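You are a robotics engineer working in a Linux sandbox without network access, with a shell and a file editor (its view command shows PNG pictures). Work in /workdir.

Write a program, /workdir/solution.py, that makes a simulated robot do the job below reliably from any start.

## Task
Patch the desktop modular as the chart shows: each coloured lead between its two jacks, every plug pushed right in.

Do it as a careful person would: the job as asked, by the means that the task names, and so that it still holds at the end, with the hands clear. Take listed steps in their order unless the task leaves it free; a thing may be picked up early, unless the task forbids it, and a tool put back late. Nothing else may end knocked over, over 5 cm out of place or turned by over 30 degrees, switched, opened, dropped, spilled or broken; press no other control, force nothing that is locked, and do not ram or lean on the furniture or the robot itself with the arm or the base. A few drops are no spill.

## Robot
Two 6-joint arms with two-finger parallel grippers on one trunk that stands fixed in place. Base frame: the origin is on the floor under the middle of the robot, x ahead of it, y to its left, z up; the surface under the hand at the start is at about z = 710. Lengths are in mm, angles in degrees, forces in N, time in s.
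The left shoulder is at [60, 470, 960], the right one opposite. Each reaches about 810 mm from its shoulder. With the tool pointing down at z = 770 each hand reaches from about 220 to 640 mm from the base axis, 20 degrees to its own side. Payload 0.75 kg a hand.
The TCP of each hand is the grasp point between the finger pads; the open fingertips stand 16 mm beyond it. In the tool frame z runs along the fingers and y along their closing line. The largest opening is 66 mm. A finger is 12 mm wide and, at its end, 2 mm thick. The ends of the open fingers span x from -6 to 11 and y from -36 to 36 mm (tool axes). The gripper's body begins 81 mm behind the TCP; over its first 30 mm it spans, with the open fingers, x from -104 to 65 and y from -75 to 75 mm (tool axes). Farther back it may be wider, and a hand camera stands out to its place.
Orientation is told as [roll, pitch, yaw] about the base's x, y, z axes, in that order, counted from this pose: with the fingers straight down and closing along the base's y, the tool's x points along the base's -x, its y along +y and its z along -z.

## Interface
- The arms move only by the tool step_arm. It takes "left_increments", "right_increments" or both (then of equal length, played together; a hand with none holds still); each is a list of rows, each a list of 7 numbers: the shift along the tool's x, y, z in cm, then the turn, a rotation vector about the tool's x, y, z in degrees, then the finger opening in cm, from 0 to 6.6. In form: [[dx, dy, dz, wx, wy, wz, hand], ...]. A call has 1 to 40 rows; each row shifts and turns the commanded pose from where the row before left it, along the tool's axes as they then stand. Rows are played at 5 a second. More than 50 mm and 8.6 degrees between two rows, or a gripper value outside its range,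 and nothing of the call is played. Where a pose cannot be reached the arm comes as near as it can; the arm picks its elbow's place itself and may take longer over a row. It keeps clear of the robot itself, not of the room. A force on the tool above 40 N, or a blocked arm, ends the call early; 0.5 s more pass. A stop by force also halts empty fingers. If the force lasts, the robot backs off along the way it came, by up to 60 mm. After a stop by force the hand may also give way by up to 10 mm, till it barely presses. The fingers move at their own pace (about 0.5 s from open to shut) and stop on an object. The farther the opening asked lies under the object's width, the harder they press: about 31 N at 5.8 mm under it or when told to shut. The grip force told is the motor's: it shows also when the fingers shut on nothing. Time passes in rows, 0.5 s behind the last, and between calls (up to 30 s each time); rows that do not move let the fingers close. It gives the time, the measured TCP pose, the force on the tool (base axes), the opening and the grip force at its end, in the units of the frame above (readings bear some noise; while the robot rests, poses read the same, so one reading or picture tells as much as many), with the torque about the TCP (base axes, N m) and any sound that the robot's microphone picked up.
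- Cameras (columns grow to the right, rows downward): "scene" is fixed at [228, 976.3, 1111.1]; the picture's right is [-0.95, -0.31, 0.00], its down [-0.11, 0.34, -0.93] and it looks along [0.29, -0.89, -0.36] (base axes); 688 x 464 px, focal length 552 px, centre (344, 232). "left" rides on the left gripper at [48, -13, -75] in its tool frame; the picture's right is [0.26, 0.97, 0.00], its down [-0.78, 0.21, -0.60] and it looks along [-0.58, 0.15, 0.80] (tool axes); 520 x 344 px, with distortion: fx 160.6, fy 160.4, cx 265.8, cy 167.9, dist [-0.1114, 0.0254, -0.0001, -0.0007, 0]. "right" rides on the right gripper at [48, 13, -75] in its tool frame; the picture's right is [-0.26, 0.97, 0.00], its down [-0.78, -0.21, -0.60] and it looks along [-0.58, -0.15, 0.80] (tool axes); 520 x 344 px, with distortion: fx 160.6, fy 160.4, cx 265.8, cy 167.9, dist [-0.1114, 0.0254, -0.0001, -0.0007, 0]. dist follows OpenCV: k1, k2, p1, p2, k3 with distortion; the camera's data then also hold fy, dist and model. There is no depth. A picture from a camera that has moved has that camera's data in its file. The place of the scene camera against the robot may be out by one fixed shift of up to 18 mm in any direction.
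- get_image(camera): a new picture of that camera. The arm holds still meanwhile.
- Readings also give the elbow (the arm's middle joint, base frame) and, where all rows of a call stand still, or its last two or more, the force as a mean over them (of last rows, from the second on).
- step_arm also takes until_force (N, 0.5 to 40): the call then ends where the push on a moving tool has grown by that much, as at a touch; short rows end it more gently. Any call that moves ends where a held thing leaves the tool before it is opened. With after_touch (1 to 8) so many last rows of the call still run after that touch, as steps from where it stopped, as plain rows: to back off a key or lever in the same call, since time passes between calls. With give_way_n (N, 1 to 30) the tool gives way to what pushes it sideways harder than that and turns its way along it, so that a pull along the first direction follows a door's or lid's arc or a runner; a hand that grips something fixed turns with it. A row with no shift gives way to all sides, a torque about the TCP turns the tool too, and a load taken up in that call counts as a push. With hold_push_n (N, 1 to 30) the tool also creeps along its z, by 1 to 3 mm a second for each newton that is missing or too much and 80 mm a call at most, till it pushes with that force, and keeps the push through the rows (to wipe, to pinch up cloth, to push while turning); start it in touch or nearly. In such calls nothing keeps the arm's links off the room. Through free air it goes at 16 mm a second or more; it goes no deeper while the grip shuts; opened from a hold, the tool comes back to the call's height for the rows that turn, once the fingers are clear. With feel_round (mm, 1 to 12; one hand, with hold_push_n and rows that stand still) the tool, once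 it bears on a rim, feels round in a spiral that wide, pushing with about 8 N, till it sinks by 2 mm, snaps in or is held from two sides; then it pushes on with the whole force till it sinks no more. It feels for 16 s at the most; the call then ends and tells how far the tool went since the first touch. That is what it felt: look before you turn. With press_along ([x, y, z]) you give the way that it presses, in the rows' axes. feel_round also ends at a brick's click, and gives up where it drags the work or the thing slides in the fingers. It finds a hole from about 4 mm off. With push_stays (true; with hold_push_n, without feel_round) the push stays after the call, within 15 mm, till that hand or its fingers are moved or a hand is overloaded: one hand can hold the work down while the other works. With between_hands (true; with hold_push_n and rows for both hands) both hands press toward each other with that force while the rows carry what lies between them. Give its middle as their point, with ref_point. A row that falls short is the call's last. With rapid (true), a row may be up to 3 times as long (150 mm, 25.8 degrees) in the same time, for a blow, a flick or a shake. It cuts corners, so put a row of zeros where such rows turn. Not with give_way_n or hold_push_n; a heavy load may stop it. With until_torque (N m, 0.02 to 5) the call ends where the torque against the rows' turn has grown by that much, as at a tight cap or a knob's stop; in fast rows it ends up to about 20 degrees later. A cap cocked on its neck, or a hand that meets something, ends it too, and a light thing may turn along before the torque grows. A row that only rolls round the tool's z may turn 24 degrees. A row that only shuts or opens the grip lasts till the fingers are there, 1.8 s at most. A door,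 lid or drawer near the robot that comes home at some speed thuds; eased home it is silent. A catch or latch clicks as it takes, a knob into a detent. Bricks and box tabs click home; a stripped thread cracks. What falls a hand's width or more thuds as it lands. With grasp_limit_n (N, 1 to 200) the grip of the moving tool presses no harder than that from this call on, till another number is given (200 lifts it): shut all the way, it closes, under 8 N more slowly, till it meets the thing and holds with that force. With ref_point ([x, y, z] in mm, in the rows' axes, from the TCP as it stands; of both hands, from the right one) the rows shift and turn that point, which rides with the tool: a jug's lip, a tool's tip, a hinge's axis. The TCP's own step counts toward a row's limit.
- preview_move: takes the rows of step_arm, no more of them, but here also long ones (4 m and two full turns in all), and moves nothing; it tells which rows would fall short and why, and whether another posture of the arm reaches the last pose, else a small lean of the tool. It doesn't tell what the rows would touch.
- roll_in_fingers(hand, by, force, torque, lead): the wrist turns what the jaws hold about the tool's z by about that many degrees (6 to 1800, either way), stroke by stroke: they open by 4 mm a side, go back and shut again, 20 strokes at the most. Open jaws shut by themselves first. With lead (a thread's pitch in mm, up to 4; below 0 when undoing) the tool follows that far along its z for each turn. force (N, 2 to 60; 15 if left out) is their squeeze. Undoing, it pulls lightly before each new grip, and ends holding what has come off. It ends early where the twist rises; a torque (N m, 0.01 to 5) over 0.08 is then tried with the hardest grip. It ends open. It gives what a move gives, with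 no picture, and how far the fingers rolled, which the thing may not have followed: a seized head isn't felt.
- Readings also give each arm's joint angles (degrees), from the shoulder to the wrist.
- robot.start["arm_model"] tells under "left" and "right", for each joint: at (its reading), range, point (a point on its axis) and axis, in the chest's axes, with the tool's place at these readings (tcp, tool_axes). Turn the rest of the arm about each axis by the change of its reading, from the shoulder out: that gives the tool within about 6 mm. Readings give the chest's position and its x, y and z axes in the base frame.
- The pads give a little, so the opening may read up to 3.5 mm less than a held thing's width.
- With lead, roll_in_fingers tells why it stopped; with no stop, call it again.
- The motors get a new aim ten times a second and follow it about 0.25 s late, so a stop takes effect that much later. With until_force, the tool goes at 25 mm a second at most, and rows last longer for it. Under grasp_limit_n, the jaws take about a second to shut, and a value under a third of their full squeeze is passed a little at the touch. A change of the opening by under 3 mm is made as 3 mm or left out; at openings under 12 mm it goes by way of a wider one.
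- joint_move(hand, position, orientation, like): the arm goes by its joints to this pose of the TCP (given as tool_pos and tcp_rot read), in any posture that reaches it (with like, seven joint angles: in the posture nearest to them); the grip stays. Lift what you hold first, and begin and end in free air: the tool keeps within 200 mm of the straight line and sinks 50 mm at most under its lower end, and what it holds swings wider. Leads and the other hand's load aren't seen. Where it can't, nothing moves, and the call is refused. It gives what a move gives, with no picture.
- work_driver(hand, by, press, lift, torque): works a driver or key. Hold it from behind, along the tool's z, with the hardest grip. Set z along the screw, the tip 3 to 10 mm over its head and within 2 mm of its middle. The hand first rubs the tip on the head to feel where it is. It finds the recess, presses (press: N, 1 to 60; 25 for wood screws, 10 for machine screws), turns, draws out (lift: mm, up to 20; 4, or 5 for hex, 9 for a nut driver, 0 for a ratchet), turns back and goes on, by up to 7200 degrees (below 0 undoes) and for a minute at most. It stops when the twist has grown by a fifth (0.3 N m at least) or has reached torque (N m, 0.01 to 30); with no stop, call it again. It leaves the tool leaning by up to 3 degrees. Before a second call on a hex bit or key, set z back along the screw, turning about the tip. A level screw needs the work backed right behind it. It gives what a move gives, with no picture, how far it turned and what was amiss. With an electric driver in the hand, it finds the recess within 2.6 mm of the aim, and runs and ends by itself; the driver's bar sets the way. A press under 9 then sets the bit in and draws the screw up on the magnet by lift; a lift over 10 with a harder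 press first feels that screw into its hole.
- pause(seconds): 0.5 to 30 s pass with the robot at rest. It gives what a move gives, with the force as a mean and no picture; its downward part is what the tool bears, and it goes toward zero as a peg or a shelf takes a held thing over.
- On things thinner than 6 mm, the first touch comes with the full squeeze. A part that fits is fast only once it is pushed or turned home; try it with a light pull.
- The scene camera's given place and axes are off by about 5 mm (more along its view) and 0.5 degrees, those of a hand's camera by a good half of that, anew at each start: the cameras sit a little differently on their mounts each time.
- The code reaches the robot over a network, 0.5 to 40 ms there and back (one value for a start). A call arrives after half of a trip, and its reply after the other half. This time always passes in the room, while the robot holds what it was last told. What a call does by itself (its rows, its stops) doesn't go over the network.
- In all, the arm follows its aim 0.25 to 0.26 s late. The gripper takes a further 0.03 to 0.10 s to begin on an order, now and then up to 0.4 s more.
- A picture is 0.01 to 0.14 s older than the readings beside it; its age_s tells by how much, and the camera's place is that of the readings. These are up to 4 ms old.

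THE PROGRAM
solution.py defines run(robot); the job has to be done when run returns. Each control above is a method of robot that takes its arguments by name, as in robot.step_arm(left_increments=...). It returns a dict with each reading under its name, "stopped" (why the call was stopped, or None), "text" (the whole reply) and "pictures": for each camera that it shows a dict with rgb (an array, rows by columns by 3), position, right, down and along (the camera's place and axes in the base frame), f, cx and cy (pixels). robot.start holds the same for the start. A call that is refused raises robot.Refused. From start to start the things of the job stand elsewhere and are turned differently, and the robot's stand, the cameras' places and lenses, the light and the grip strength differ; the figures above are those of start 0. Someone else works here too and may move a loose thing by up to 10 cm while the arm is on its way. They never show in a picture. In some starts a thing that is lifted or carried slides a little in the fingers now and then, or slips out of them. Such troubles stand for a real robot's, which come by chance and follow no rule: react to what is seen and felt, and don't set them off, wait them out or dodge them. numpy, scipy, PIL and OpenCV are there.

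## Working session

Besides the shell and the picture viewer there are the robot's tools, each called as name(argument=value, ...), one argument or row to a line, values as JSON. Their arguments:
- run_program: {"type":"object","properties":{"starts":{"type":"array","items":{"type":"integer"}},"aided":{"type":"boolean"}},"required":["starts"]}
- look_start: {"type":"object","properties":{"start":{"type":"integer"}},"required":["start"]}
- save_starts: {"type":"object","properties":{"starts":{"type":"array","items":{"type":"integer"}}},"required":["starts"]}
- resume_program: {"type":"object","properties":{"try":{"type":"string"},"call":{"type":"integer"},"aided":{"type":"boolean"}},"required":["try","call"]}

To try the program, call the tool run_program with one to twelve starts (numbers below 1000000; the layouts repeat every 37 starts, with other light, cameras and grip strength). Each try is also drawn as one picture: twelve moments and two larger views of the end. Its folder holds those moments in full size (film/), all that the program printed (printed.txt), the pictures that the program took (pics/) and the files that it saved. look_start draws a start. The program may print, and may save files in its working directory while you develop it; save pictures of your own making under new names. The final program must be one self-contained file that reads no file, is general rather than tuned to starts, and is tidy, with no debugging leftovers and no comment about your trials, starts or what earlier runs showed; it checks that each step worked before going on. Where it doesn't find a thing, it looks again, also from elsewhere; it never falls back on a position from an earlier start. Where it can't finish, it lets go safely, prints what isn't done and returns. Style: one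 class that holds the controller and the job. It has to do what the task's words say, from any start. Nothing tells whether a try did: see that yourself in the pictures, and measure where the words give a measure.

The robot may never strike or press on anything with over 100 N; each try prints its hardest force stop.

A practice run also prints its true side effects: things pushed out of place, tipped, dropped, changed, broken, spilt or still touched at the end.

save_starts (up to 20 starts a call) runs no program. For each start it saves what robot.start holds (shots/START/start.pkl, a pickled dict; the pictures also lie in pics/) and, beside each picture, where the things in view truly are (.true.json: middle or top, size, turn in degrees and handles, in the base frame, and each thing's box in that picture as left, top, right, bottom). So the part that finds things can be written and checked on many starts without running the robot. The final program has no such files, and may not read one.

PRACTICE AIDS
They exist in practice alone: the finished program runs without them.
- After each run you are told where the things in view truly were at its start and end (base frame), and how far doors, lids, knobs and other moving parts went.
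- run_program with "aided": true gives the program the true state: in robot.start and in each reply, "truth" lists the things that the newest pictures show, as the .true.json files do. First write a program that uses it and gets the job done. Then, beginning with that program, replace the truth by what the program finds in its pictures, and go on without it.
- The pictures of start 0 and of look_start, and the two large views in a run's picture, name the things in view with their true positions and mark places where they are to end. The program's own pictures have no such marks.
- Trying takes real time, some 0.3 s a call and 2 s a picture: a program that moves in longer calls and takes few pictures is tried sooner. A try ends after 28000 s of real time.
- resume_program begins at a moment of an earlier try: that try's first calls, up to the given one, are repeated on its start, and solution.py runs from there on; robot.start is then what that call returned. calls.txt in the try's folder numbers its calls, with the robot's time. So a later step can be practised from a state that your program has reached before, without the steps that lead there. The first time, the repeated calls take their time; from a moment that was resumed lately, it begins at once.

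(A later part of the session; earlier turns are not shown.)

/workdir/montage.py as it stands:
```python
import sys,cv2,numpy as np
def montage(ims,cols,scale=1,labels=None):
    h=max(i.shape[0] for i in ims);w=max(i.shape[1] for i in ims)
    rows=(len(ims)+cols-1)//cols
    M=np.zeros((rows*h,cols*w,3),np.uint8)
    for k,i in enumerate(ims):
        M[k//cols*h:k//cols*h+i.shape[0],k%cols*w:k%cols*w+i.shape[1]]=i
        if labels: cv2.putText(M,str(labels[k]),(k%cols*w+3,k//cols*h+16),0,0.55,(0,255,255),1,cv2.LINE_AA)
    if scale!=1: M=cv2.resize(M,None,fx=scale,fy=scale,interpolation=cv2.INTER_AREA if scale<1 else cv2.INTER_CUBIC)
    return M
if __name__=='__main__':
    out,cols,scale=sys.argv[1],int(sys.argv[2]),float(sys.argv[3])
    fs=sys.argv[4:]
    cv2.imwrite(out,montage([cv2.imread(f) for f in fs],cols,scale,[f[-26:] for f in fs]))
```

View /workdir/v/a.png

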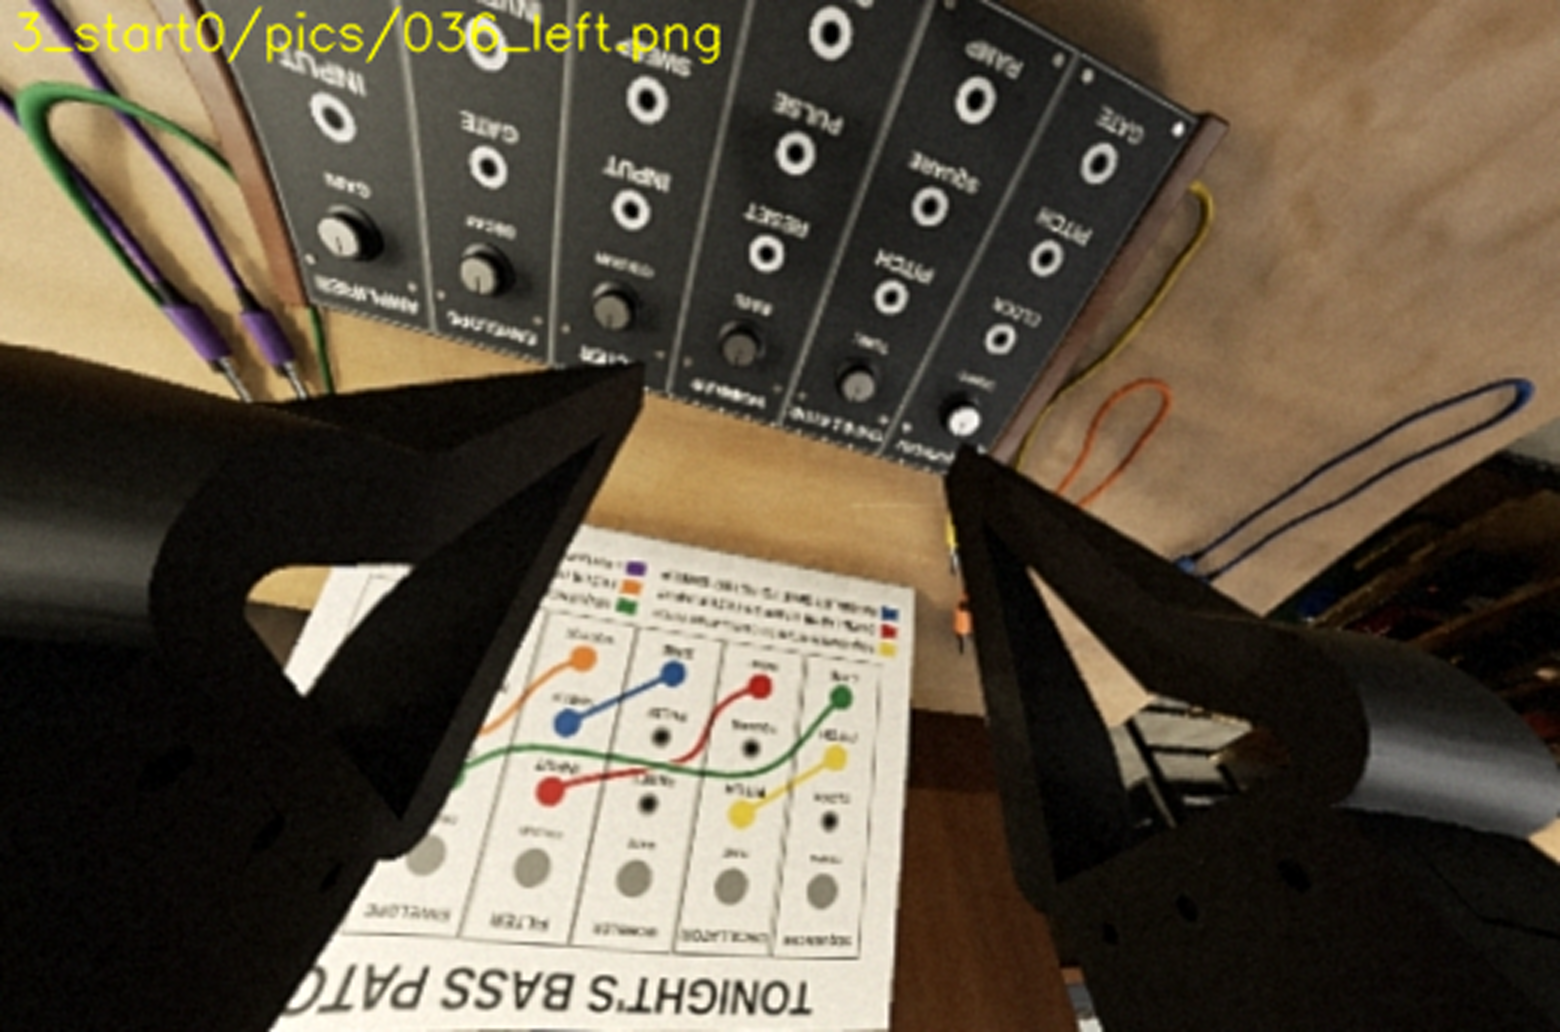

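View /workdir/v/b.png

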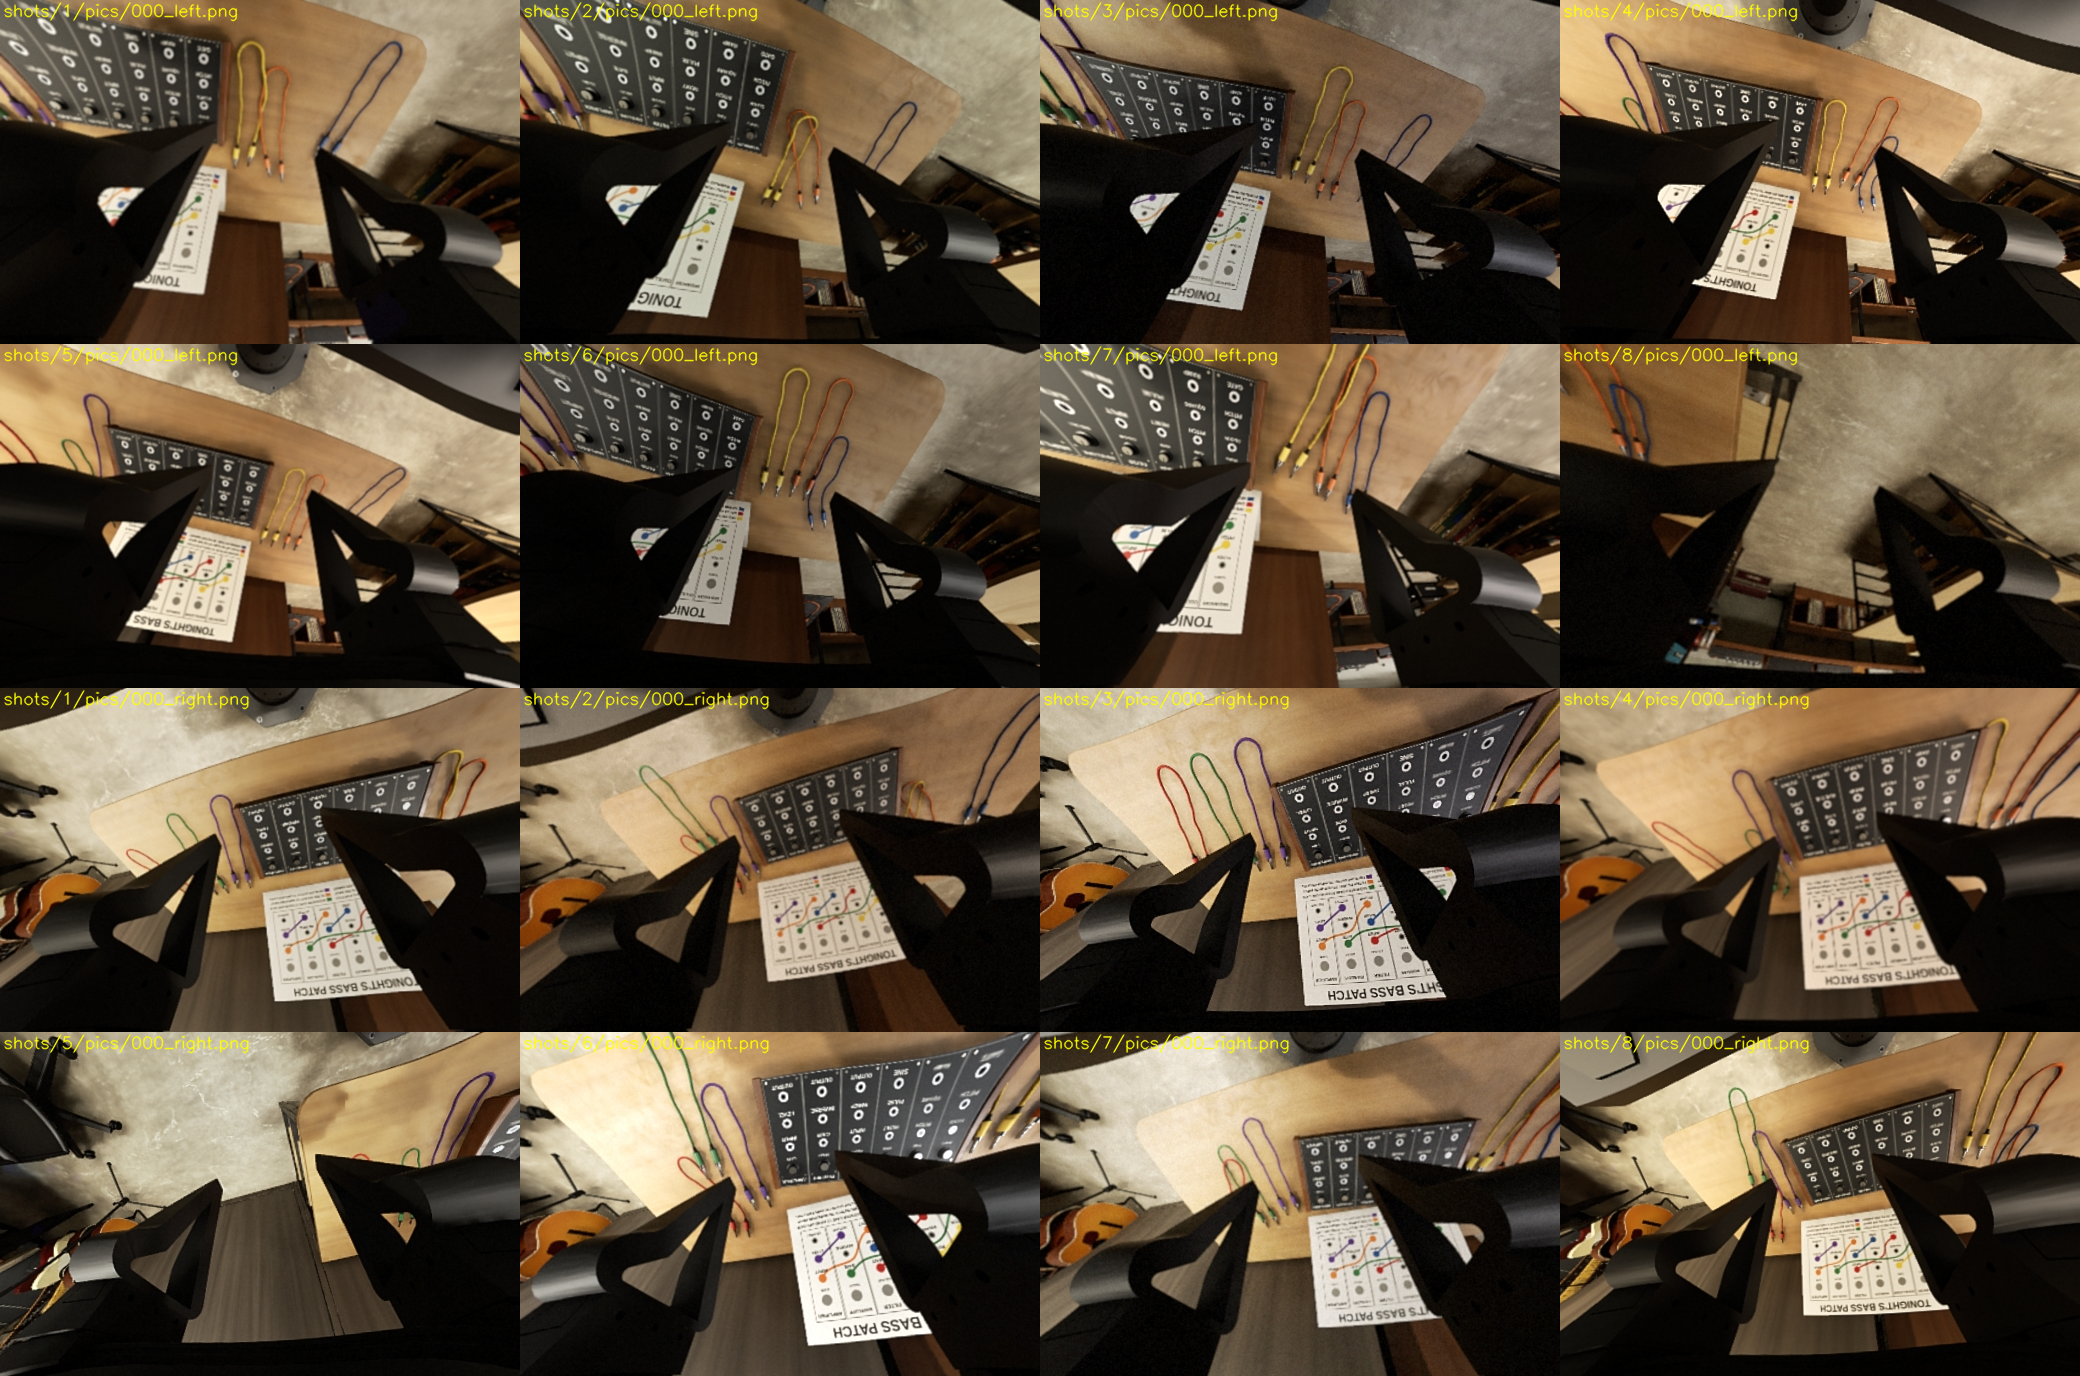

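```bash
cd /workdir; cat > base.py <<'E'
import numpy as np, pickle, time, cv2
from scipy.spatial.transform import Rotation as Rot
R0=np.diag([-1.,1,-1])
def rot(rpy): return Rot.from_euler('xyz',rpy,degrees=True).as_matrix()@R0
def rpy(R): return Rot.from_matrix(R@R0).as_euler('xyz',degrees=True)
def rv(v): return Rot.from_rotvec(v,degrees=True).as_matrix()
def lg(R): return Rot.from_matrix(R).as_rotvec(degrees=True)
def Rz(a): return rv([0,0,a])
def Ry(a): return rv([0,a,0])
def Rx(a): return rv([a,0,0])
class B:
    def __init__(s,robot):
        s.robot=robot; s.r=robot.start; s.log=[]
        s.cmd={h:s.pose(h) for h in('left','right')}
        s.grip={h:min(66,s.r[h+'_opening']) for h in s.cmd}
    def pose(s,h): return np.array(s.r[h+'_tool_pos']),rot(s.r[h+'_tcp_rot'])
    def show(s,tag,h):
        r=s.r; print(tag,r['time_s'],r['stopped'],r[h+'_tool_pos'],r[h+'_tcp_rot'],'F',r[h+'_ft_force'],r[h+'_ft_torque'],r[h+'_opening'],r[h+'_finger_force'],r[h+'_joint angles'],'cmd',np.round(s.cmd[h][0],1))
    def move(s,h,p=None,R=None,g=None,step=30,ang=8,still=0,**kw):
        p0,Ra=s.cmd[h]
        p=p0 if p is None else np.array(p,float); R=Ra if R is None else R
        if g is not None: s.grip[h]=g
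        w=lg(Ra.T@R); n=max(1,int(np.ceil(max(np.linalg.norm(p-p0)/step,np.linalg.norm(w)/ang))))
        rows=[];Rc=Ra
        for i in range(n):
            rows.append(list(Rc.T@(p-p0)/n/10)+list(w/n)+[s.grip[h]/10]); Rc=Rc@rv(w/n)
        rows+=[[0,0,0,0,0,0,s.grip[h]/10]]*still
        rows=[[float(x) for x in r] for r in rows]
        for i in range(0,len(rows),40):
            s.r=s.robot.step_arm(**{h+'_increments':rows[i:i+40]},**kw)
            if s.r['stopped']: break
        s.cmd[h]=(p,R)
        if s.r['stopped']: print('STOP',s.r['text']); s.cmd[h]=s.pose(h)
    def jm(s,h,p,R,like=None):
        kw={} if like is None else {'like':[float(x) for x in like]}
        s.r=s.robot.joint_move(hand=h,position=[float(x) for x in p],orientation=[float(x) for x in rpy(R)],**kw)
        s.cmd[h]=(np.array(p,float),R)
    def pic(s,c,tag=''):
        r=s.robot.get_image(camera=c); p=r['pictures'][c]
        s.log.append(dict(cam=c,tag=tag,pic=p,read={k:v for k,v in s.r.items() if k not in('pictures','truth')},truth=r.get('truth'),cmd=dict(s.cmd)))
        return p
    def save(s): pickle.dump(s.log,open('log.pkl','wb'))
E
cat > kin.py <<'E'
import numpy as np
from base import *
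LIM=np.array([[-175,175],[-104,70],[2,178],[-175,175],[-105,126],[-175,175.]])
M=np.diag([1.,-1,1])
def fk(h,q):
    """q: six joints (deg). Right arm is the plain one; left is its mirror."""
    R=Rz(q[0]); p=np.array([60,-470,960.])
    R=R@Ry(q[1]); p=p+R@[59.55,0,300]
    R=R@Ry(q[2]-90); p=p+R@[300,0,0]
    R=R@Rx(q[3])@Ry(q[4])@Rx(q[5]); p=p+R@[199.7,0,0]
    R=R@np.array([[0,0,1],[0,1,0],[-1,0,0.]])
    if h=='left': return M@p,M@R@M
    return p,R
def ik(h,p,R):
    if h=='left': p=M@p;R=M@R@M
    w=p-199.7*R[:,2]-[60,-470,960.]
    q0=np.degrees(np.arctan2(w[1],w[0])); r=np.hypot(w[0],w[1]); d=np.linalg.norm(w); a=np.hypot(59.55,300); b=300
    if d>a+b: return []
    el=np.degrees(np.arctan2(w[2],r)); A=np.degrees(np.arccos((a*a+d*d-b*b)/(2*a*d))); Bq=np.degrees(np.arccos((b*b+d*d-a*a)/(2*b*d)))
    q1=90-(el+A)-np.degrees(np.arctan2(59.55,300)); q2=90-(el-Bq)-q1
    W=(Rz(q0)@Ry(q1+q2-90)).T@R@np.array([[0,0,1],[0,1,0],[-1,0,0.]]).T
    e=Rot.from_matrix(W).as_euler('XYX',degrees=True)
    wr=lambda x:(x+180)%360-180
    return [np.array([q0,q1,q2,e[0],e[1],e[2]]),np.array([q0,q1,q2,wr(e[0]+180),-e[1],wr(e[2]+180)])]
if __name__=='__main__':
    import pickle
    for s in (0,5,8,30):
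        st=pickle.load(open(f'shots/{s}/start.pkl','rb'))
        for h in('left','right'):
            q=np.delete(st[h+'_joint angles'],2); p,R=fk(h,q)
            print(h,q,np.round(p-st[h+'_tool_pos'],1),np.round(lg(R.T@rot(st[h+'_tcp_rot'])),1),np.round(ik(h,p,R)[0],1))
E
python3 kin.py
cat > exp1.py <<'E'
def run(robot):
    b=B(robot)
    b.move('right',[380,-330,1000],R0)
    for h,sg in(('left',1),('right',-1)):
        P=[([440,150,1000],0,0,0),([500,100,950],-20,20,0),([420,60,900],-40,10,0),([400,120,860],0,0,0),([430,200,860],30,20,0),([430,200,860],-90,20,0),([400,200,900],-120,-20,0),([500,100,1000],-45,-20,0),([480,50,850],-60,-40,0),([400,150,850],-60,-30,30)]
        for p,yaw,pit,rol in P:
            p=[p[0],p[1]*sg+30,p[2]]
            b.move(h,p,Rz(yaw*sg)@Ry(pit)@Rx(rol*sg)@R0,still=2); b.show('v',h); b.pic(h)
        b.move(h,[400,330*sg,1000],R0)
        b.pic('scene')
    # look at the other gripper
    b.move('left',[400,120,950],Rz(-90)@Ry(-60)@R0,still=2); b.show('v','left')
    for yaw in(0,45,90,135):
        b.move('right',[400,-100,900],Rz(yaw)@R0,g=66 if yaw<50 else 14,still=2); b.show('v','right'); b.pic('left','grip'); b.pic('scene','grip')
    b.save()
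E
cat base.py exp1.py > solution.py
```

```text
left [29.9 18.2 84.7 -0.1 78.  29.7] [-0.4 -0.  -0.6] [ 0.  -0.  -0.1] [29.9 18.2 84.7 -0.1 78.  29.7]
right [52.5 18.9 67.1  0.2 95.1 52.1] [-0.4  0.1 -0.3] [-0.  -0.1  0.1] [52.5 18.9 67.1  0.2 95.1 52.1]
left [52.9 21.  66.9 -0.1 93.1 52.6] [-0.2  0.4  0.2] [ 0.1 -0.   0. ] [52.9 21.  66.9 -0.1 93.1 52.6]
right [-43.5   2.7  98.7  -0.2  80.3 -43.3] [ 0.1 -0.2 -0. ] [ 0.  -0.1 -0.1] [-43.5   2.7  98.7  -0.2  80.3 -43.3]
left [-37.6   2.6  98.5  -0.1  80.4 -37.4] [-0.1  0.4  0.2] [ 0.1 -0.1  0.1] [-37.6   2.6  98.5  -0.1  80.4 -37.4]
right [50.5  8.3 83.1  0.2 89.4 50.2] [0.1 0.3 0.3] [0.  0.  0.1] [50.5  8.3 83.1  0.2 89.4 50.2]
left [18.9  5.  96.5  0.1 79.5 18.7] [-0.3 -0.  -0.3] [ 0.  -0.1 -0.1] [18.9  5.  96.5  0.1 79.5 18.7]
right [-31.2  24.8  81.4  -0.1  75.  -31. ] [-0.3  0.4 -0.7] [ 0.  -0.1  0.1] [-31.2  24.8  81.4  -0.1  75.  -31. ]
```

run_program(
  starts=[10],
  aided=true,
)

```text
start 10: the program ran to its end; ended at 64 s after 58 calls; force stops 0; side effects: none; picture: runs/004_start10/film.png
truly, at the start (base frame, mm): blue patch lead middle [569.0, 433.0, 716.0]; blue patch plug middle [705.0, 404.0, 717.0], turned -95.0 degrees; blue patch plug middle [701.0, 364.0, 717.0], turned -95.0 degrees; orange patch lead middle [418.0, 360.0, 714.0]; orange patch plug middle [559.0, 409.0, 717.0], turned -77.0 degrees; orange patch plug middle [564.0, 375.0, 717.0], turned -77.0 degrees; yellow patch lead middle [421.0, 311.0, 714.0]; yellow patch plug middle [569.0, 324.0, 717.0], turned -90.0 degrees; yellow patch plug middle [568.0, 289.0, 717.0], turned -90.0 degrees; purple patch lead middle [416.0, -212.0, 713.0]; purple patch plug middle [563.0, -193.0, 717.0], turned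 -90.0 degrees; purple patch plug middle [563.0, -233.0, 717.0], turned -90.0 degrees; green patch lead middle [429.0, -291.0, 713.0]; green patch plug middle [576.0, -271.0, 717.0], turned -90.0 degrees; green patch plug middle [575.0, -311.0, 717.0], turned -90.0 degrees; red patch lead middle [320.0, -460.0, 713.0]
truly, at the end (base frame, mm): blue patch lead middle [569.0, 433.0, 716.0]; blue patch plug middle [705.0, 404.0, 717.0], turned -95.0 degrees; blue patch plug middle [701.0, 364.0, 717.0], turned -95.0 degrees; orange patch lead middle [418.0, 360.0, 714.0]; orange patch plug middle [559.0, 409.0, 717.0], turned -77.0 degrees; orange patch plug middle [564.0, 375.0, 717.0], turned -77.0 degrees; yellow patch lead middle [421.0, 311.0, 714.0]; yellow patch plug middle [569.0, 324.0, 717.0], turned -90.0 degrees; yellow patch plug middle [568.0, 289.0, 717.0], turned -90.0 degrees; purple patch lead middle [416.0, -212.0, 713.0]; purple patch plug middle [563.0, -193.0, 717.0], turned -90.0 degrees; purple patch plug middle [563.0, -233.0, 717.0], turned -90.0 degrees; green patch lead middle [429.0, -291.0, 713.0]; green patch plug middle [576.0, -271.0, 717.0], turned -90.0 degrees; green patch plug middle [575.0, -311.0, 717.0], turned -90.0 degrees; red patch lead middle [320.0, -460.0, 713.0]
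truly, parts that move: amplifier gain knob turns from 0 (shut) to 270 (open) degrees: 135 at the start, 135 to 135 on the way, 135 at the end; sequencer tempo knob turns from 0 (shut) to 270 (open) degrees: 135 at the start, 135 to 135 on the way, 135 at the end; envelope decay knob turns from 0 (shut) to 270 (open) degrees: 135 at the start, 135 to 135 on the way, 135 at the end
1, 0.3] F [-11.4, -9.1, -4.3] [0.25, -0.11, 0.04] 66.0 0.2 [42.4, 33.8, 0.0, 51.0, 0.4, 95.0, 42.2] cmd [ 440. -120. 1000.]
v 29.6 None [460.7, -103.6, 987.4] [-0.4, 6.4, 6.2] F [-2.8, -2.5, 0.8] [-0.01, -0.06, -0.03] 66.0 0.1 [41.2, 55.5, 0.0, 14.1, 3.8, 115.9, 36.4] cmd [500. -70. 950.]
v 31.4 None [403.9, -45.9, 910.3] [-5.8, -1.2, 26.2] F [12.5, 17.0, 0.1] [-0.16, 0.23, -0.03] 66.0 0.0 [53.1, 44.3, 0.0, 50.3, -5.7, 87.0, 27.2] cmd [420. -30. 900.]
v 33.5 None [381.7, -100.7, 865.3] [3.1, -12.4, -13.6] F [8.0, 10.1, -2.9] [-0.17, 0.2, -0.05] 66.0 0.0 [53.0, 28.3, 0.0, 88.7, -12.1, 55.8, 72.4] cmd [400. -90. 860.]
v 35.4 None [393.2, -182.9, 870.3] [9.5, 10.8, -40.8] F [7.4, 5.5, -3.7] [0.01, -0.18, 0.0] 66.0 0.0 [35.0, 20.2, 0.0, 101.4, 16.1, 52.8, 67.5] cmd [ 430. -170.  860.]
v 39.4 None [391.9, -183.3, 872.5] [-13.0, 15.7, 72.4] F [3.3, 3.2, -1.0] [0.0, 0.07, -0.1] 66.0 0.1 [48.9, 28.7, 0.0, 87.9, -18.9, 73.5, -18.3] cmd [ 430. -170.  860.]
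v 41.7 None [352.9, -176.4, 903.1] [-13.1, -16.3, 111.1] F [8.5, 6.3, -1.9] [-0.21, 0.16, 0.05] 66.0 0.0 [39.9, 7.6, 0.0, 114.6, 16.4, 41.1, -80.1] cmd [ 400. -170.  900.]
v 44.6 None [445.7, -107.6, 1035.7] [-7.0, -31.8, 34.7] F [-6.6, -8.8, -3.3] [0.25, -0.11, 0.08] 66.0 0.0 [48.5, 14.6, 0.0, 81.4, -17.0, 55.8, 21.8] cmd [ 500.  -70. 1000.]
v 46.8 None [475.8, -47.5, 892.1] [-14.3, -49.5, 57.0] F [-0.9, 0.0, 3.2] [-0.15, 0.01, -0.22] 66.0 0.2 [47.9, 28.8, 0.0, 97.3, -65.4, 8.1, 59.2] cmd [480. -20. 850.]
v 48.7 None [376.8, -125.7, 862.3] [-42.2, -39.3, 53.7] F [2.3, 4.3, -2.3] [0.1, 0.09, 0.19] 66.0 0.1 [66.2, 25.8, 0.0, 113.4, -79.7, 50.3, 88.9] cmd [ 400. -120.  850.]
v 54.8 None [465.6, 84.7, 981.1] [-21.1, -78.1, -78.8] F [-10.4, 4.7, 1.7] [0.22, -0.09, 0.16] 66.0 0.0 [23.6, 35.3, 0.0, 84.8, 86.7, 73.1, -114.1] cmd [400. 120. 950.]
v 57.5 None [369.0, -108.2, 915.3] [4.5, -12.9, -13.7] F [-5.8, -8.7, -0.5] [0.24, -0.05, 0.06] 66.0 0.0 [53.7, 21.1, 0.0, 90.3, -11.6, 59.9, 71.9] cmd [ 400. -100.  900.]
v 59.7 None [370.3, -107.6, 915.2] [-6.2, -12.3, 32.1] F [-0.2, -1.3, 1.3] [0.02, 0.03, -0.05] 66.0 0.1 [53.7, 21.4, 0.0, 89.9, -11.8, 60.2, 27.4] cmd [ 400. -100.  900.]
v 61.8 None [369.8, -107.9, 913.0] [-13.0, -4.4, 77.0] F [2.7, 4.8, 1.9] [-0.15, 0.17, -0.08] 14.0 0.1 [53.7, 21.4, 0.0, 90.2, -11.9, 59.8, -17.6] cmd [ 400. -100.  900.]
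v 64.0 None [369.6, -109.1, 913.1] [-12.2, 6.2, 120.8] F [-1.3, -1.8, -0.9] [-0.06, -0.04, 0.05] 14.0 0.0 [53.7, 21.4, 0.0, 90.2, -12.0, 60.0, -62.5] cmd [ 400. -100.  900.]
```

```bash
cd /workdir; ls runs/004_start10 runs/004_start10/pics | tr '\n' ' '; head -12 runs/004_start10/printed.txt; python3 montage.py v/a.png 4 1 $(ls runs/004_start10/pics/*_left.png | sed -n 2,11p) $(ls runs/004_start10/pics/*_right.png | sed -n 2,11p);  python3 montage.py v/b.png 4 0.75 $(ls runs/004_start10/pics/*_left.png | tail -4) $(ls runs/004_start10/pics/*_scene.png | tail -4)
```

```text
runs/004_start10: calls.txt film film.png log.pkl pics printed.txt solution.py  runs/004_start10/pics: 000_left.json 000_left.png 000_right.json 000_right.png 000_scene.json 000_scene.png 003_left.json 003_left.png 006_left.json 006_left.png 008_left.json 008_left.png 010_left.json 010_left.png 013_left.json 013_left.png 015_left.json 015_left.png 018_left.json 018_left.png 020_left.json 020_left.png 023_left.json 023_left.png 025_left.json 025_left.png 027_scene.json 027_scene.png 029_right.json 029_right.png 031_right.json 031_right.png 034_right.json 034_right.png 036_right.json 036_right.png 038_right.json 038_right.png 041_right.json 041_right.png 043_right.json 043_right.png 046_right.json 046_right.png 048_right.json 048_right.png 050_right.json 050_right.png 053_scene.json 053_scene.png 057_left.json 057_left.png 058_scene.json 058_scene.png 060_left.json 060_left.png 061_scene.json 061_scene.png 063_left.json 063_left.png 064_scene.json 064_scene.png 066_left.json 066_left.png 067_scene.json 067_scene.png v 3.9 None [439.6, 179.8, 1002.3] [0.1, 0.2, 0.2] F [-11.7, 8.5, -5.2] [-0.06, -0.27, 0.0] 66.0 0.1 [37.4, 24.5, 0.0, 66.6, 0.1, 89.1, 37.5] cmd [ 440.  180. 1000.]
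v 5.0 None [477.9, 146.8, 971.1] [0.6, 12.4, -12.5] F [-10.2, 8.0, -2.6] [-0.03, -0.18, 0.05] 66.0 0.1 [36.1, 55.3, 0.0, 18.5, 5.0, 117.9, 25.3] cmd [500. 130. 950.]
v 6.8 None [408.7, 96.9, 900.0] [3.5, 4.7, -32.4] F [12.5, -13.6, -1.3] [0.05, 0.21, 0.06] 66.0 0.0 [47.8, 39.0, 0.0, 61.9, -2.2, 84.5, 15.5] cmd [420.  90. 900.]
v 9.0 None [388.2, 154.1, 860.8] [-0.8, -6.5, 6.9] F [8.9, -9.8, -2.7] [0.28, 0.14, -0.02] 66.0 0.0 [46.0, 24.6, 0.0, 95.1, -5.7, 55.9, 55.8] cmd [400. 150. 860.]
v 10.9 None [409.9, 236.4, 861.5] [-4.9, 14.9, 35.6] F [8.8, -4.2, -5.0] [0.06, -0.31, 0.05] 66.0 0.1 [26.5, 23.0, 0.0, 99.0, 17.6, 61.8, 53.8] cmd [430. 230. 860.]
v 14.8 None [408.8, 238.5, 862.6] [6.9, 18.7, -80.0] F [7.3, -7.2, -3.5] [0.09, 0.14, 0.12] 66.0 0.1 [41.6, 27.1, 0.0, 92.9, -18.0, 71.4, -32.1] cmd [430. 230. 860.]
v 17.2 None [375.5, 234.4, 900.5] [7.0, -17.8, -115.5] F [9.5, -4.8, -2.2] [0.15, 0.21, -0.12] 66.0 0.2 [28.1, 9.2, 0.0, 112.4, 22.0, 52.3, -99.0] cmd [400. 230. 900.]
v 20.1 None [469.7, 150.5, 1017.9] [4.2, -25.9, -39.7] F [-9.3, 8.7, -3.5] [-0.22, -0.11, -0.05] 66.0 0.1 [39.5, 14.9, 0.0, 82.2, -4.9, 57.1, 2.5] cmd [ 500.  130. 1000.]
v 22.3 None [478.7, 94.2, 875.4] [7.8, -45.1, -58.4] F [1.6, 0.4, 2.1] [0.1, 0.17, -0.21] 66.0 0.0 [40.0, 26.4, 0.0, 102.3, 41.4, 8.0, -54.1] cmd [480.  80. 850.]
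v 23.7 None [464.5, 111.3, 858.6] [11.5, -42.1, -57.2] F [8.4, -7.9, -5.0] [0.14, 0.19, 0.09] 66.0 0.0 [42.0, 25.2, 0.0, 107.0, -15.0, 4.6, 3.6] cmd [400. 180. 850.]
v 28.6 None [439.8, -120.7, 1003.5] [0.5, 0.1, 0.3] F [-11.4, -9.1, -4.3] [0.25, -0.11, 0.04] 66.0 0.2 [42.4, 33.8, 0.0, 51.0, 0.4, 95.0, 42.2] cmd [ 440. -120. 1000.]
v 29.6 None [460.7, -103.6, 987.4] [-0.4, 6.4, 6.2] F [-2.8, -2.5, 0.8] [-0.01, -0.06, -0.03] 66.0 0.1 [41.2, 55.5, 0.0, 14.1, 3.8, 115.9, 36.4] cmd [500. -70. 950.]
```

View /workdir/v/a.png

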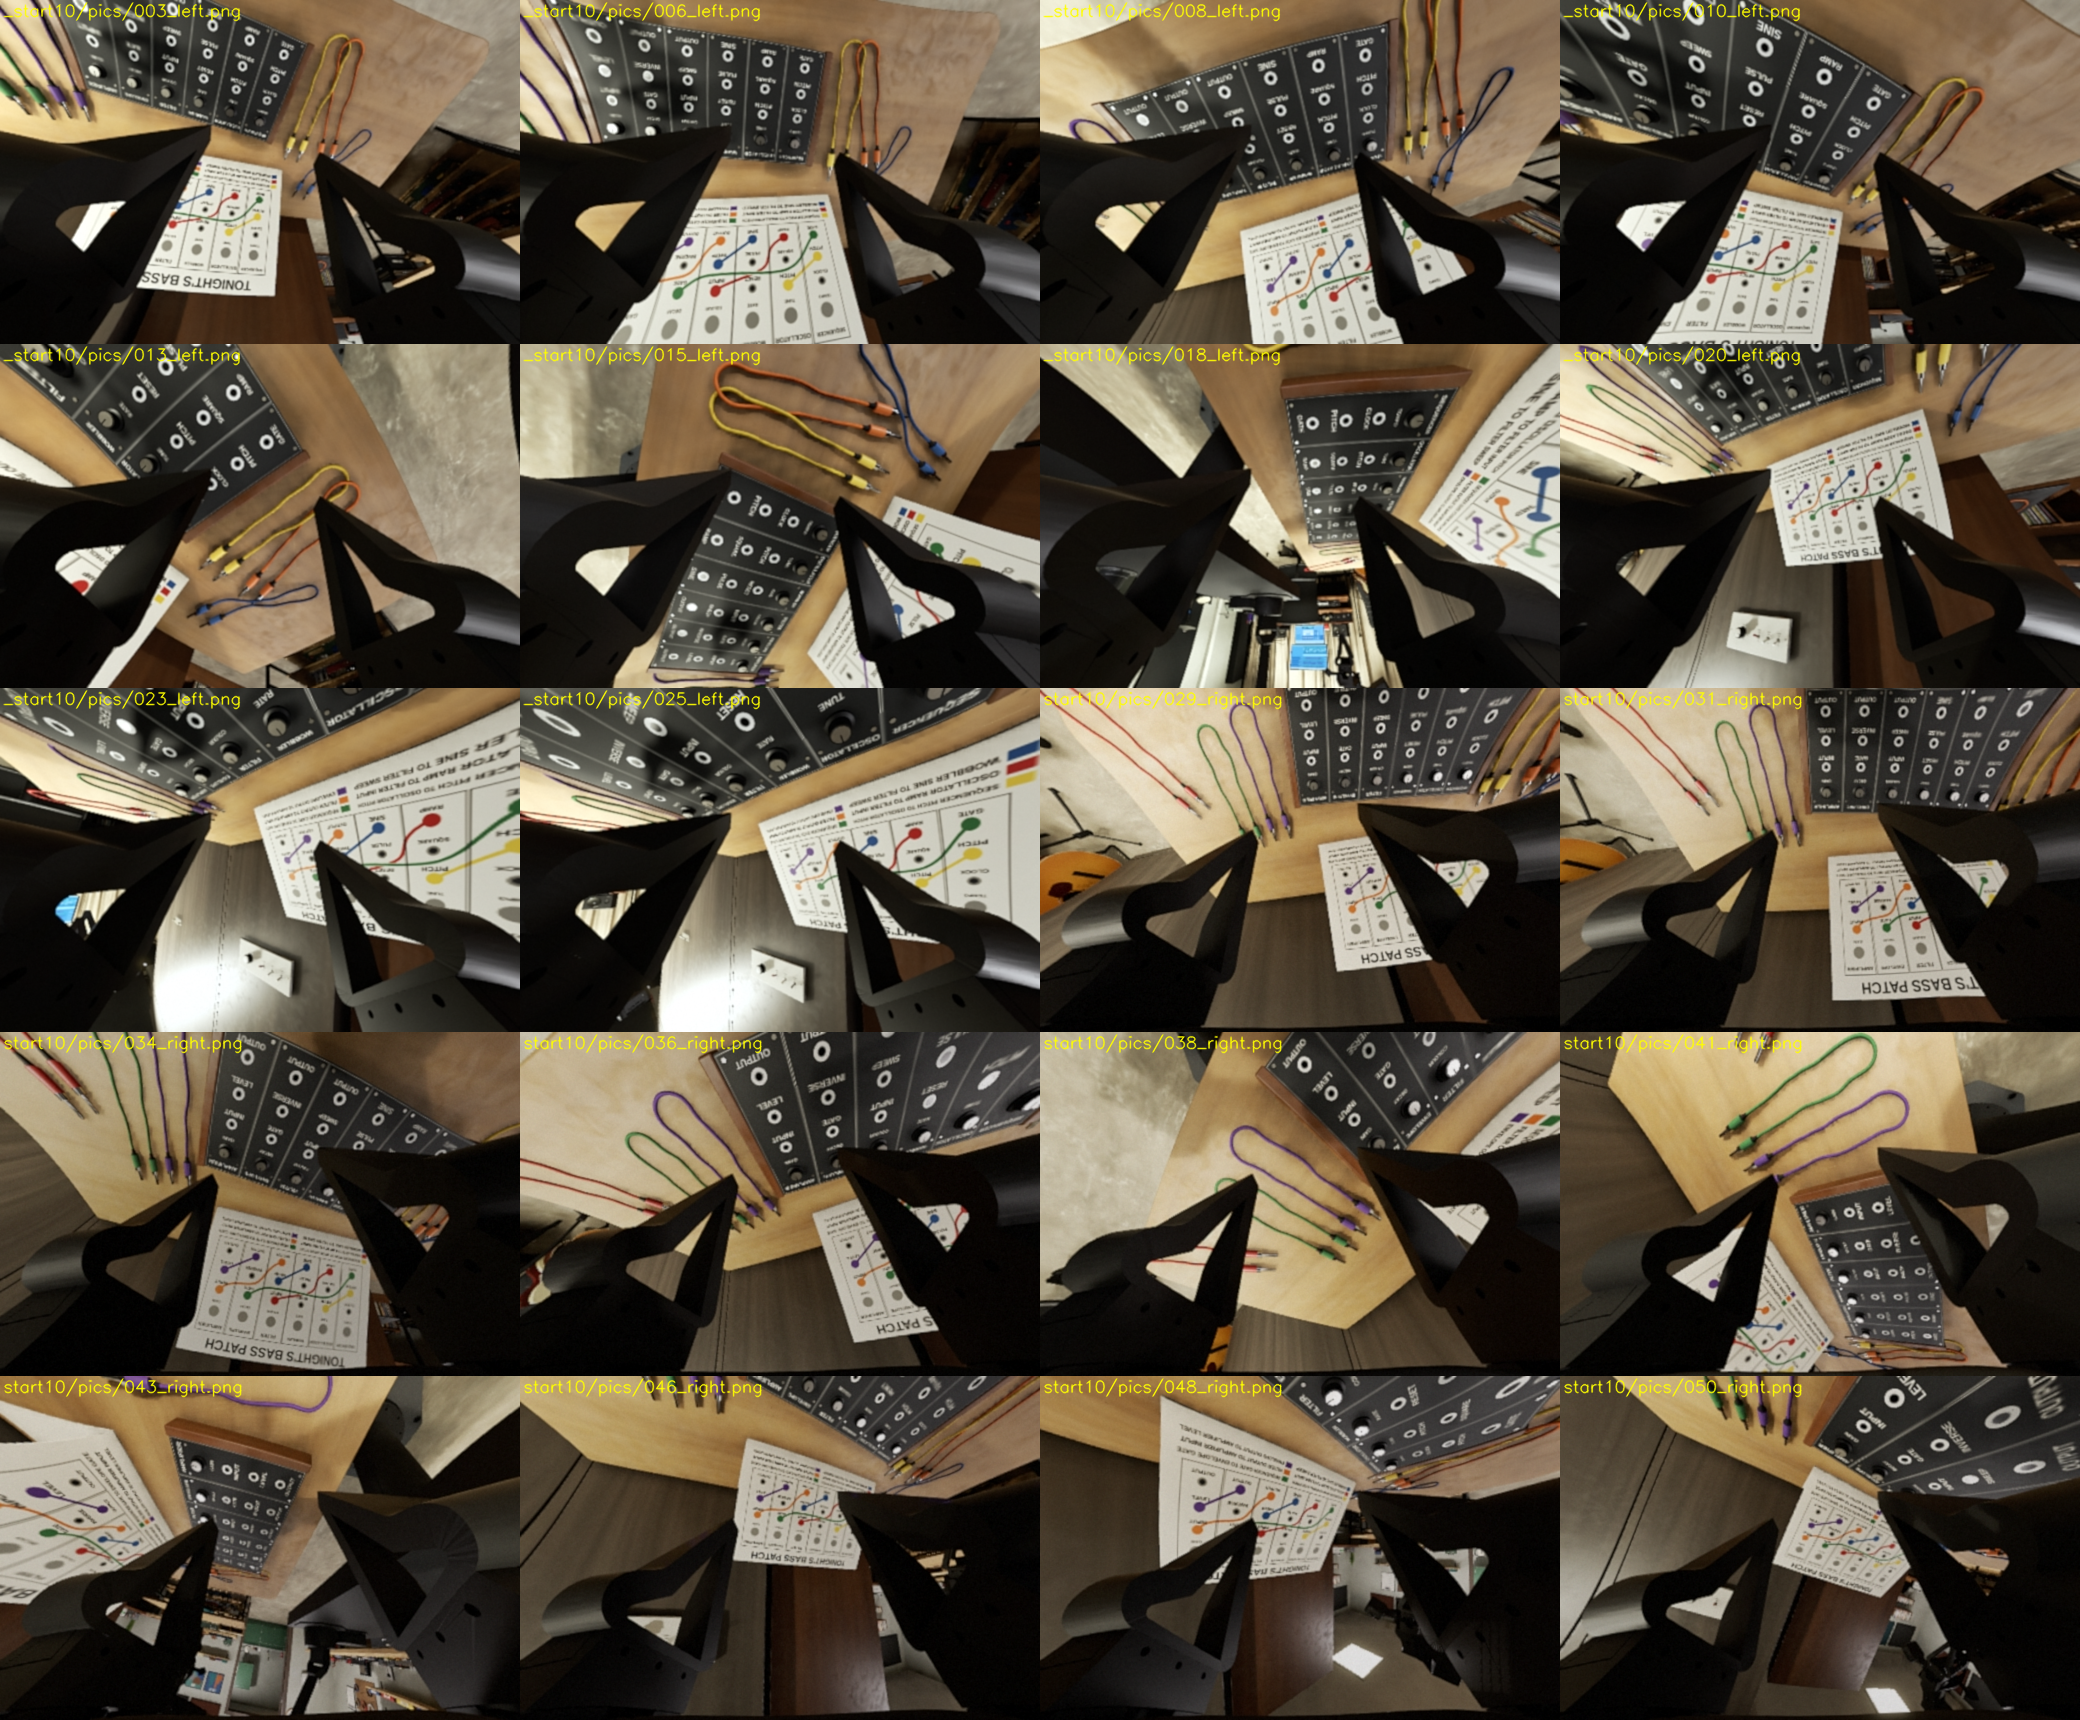

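View /workdir/v/b.png

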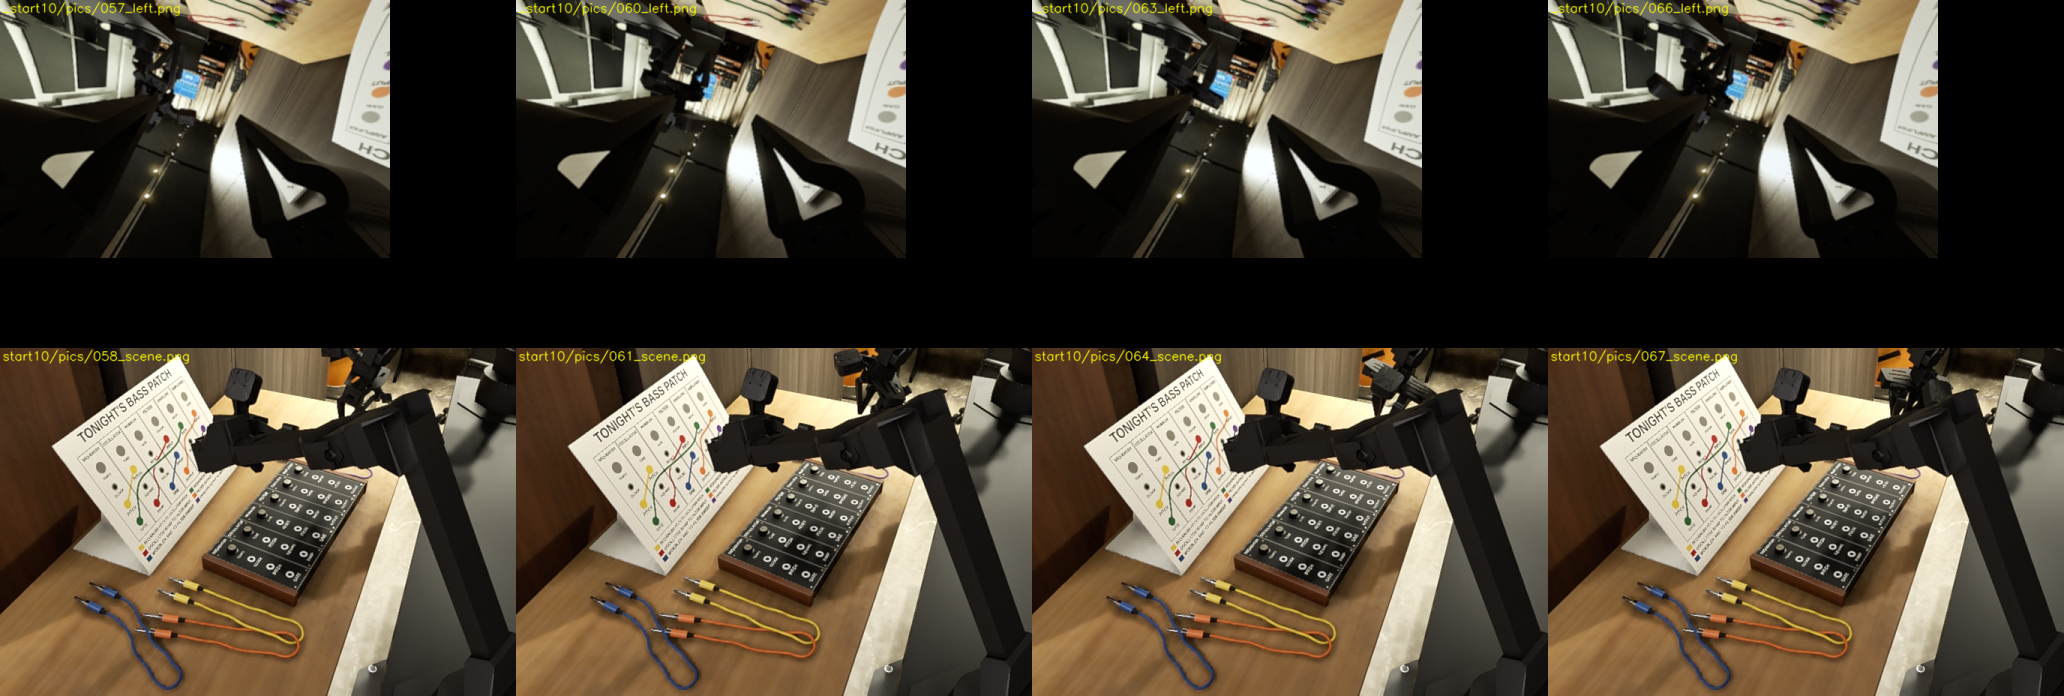

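```bash
cd /workdir; cat > cam.py <<'E'
import numpy as np, cv2
from base import *
class Cam:
    def __init__(s,p):
        s.p=np.array(p['position'],float); R=np.array([p['right'],p['down'],p['along']],float).T
        u,_,v=np.linalg.svd(R); s.R=u@v
        s.fx=p['f']; s.fy=p.get('fy',p['f']); s.cx=p['cx']; s.cy=p['cy']; s.d=np.array(p.get('dist',np.zeros(5)),float); s.rgb=p['rgb']
    def proj(s,P):
        c=(np.asarray(P,float)-s.p)@s.R; z=np.maximum(c[...,2],1e-3); x=c[...,0]/z; y=c[...,1]/z; r2=np.minimum(x*x+y*y,9)
        k1,k2,p1,p2,k3=s.d; f=1+r2*(k1+r2*(k2+r2*k3))
        return np.stack([s.fx*(x*f+2*p1*x*y+p2*(r2+2*x*x))+s.cx,s.fy*(y*f+p1*(r2+2*y*y)+2*p2*x*y)+s.cy],-1)
    def ray(s,uv):
        uv=np.asarray(uv,float); K=np.array([[s.fx,0,s.cx],[0,s.fy,s.cy],[0,0,1]])
        n=cv2.undistortPointsIter(uv.reshape(-1,1,2),K,s.d,None,None,(3,40,1e-6)).reshape(uv.shape)
        d=np.concatenate([n,np.ones(n.shape[:-1]+(1,))],-1)@s.R.T
        return d/np.linalg.norm(d,axis=-1,keepdims=True)
    def hit(s,uv,z):
        d=s.ray(uv); return s.p+d*((z-s.p[2])/d[...,2])[...,None]
    def sample(s,P):
        m=s.proj(P).astype(np.float32); return cv2.remap(s.rgb,m[...,0],m[...,1],cv2.INTER_CUBIC)
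    def ortho(s,x0,x1,y0,y1,z,k):
        X,Y=np.meshgrid(np.arange(x1,x0,-1/k),np.arange(y1,y0,-1/k),indexing='ij')
        return s.sample(np.stack([X,Y,0*X+z],-1))
def start(n): return pickle.load(open(f'shots/{n}/start.pkl','rb'))
def save(f,rgb): cv2.imwrite(f,np.ascontiguousarray(rgb[...,::-1]))
E
python3 - <<'E'
from cam import *
from montage import montage
ims=[Cam(start(n)['pictures']['scene']).ortho(330,680,-250,300,745,0.9) for n in (0,5,7,8,9,10,11,13,14,17,20,22,23,25,31,32)]
save('v/a.png',montage(ims,4))
L=pickle.load(open('runs/004_start10/log.pkl','rb'))
ims=[Cam(L[n]['pic']).ortho(350,620,-180,280,745,2) for n in (0,1,2,3,5,11)]
save('v/b.png',montage(ims,2))
E
```

```text
(no output)
```

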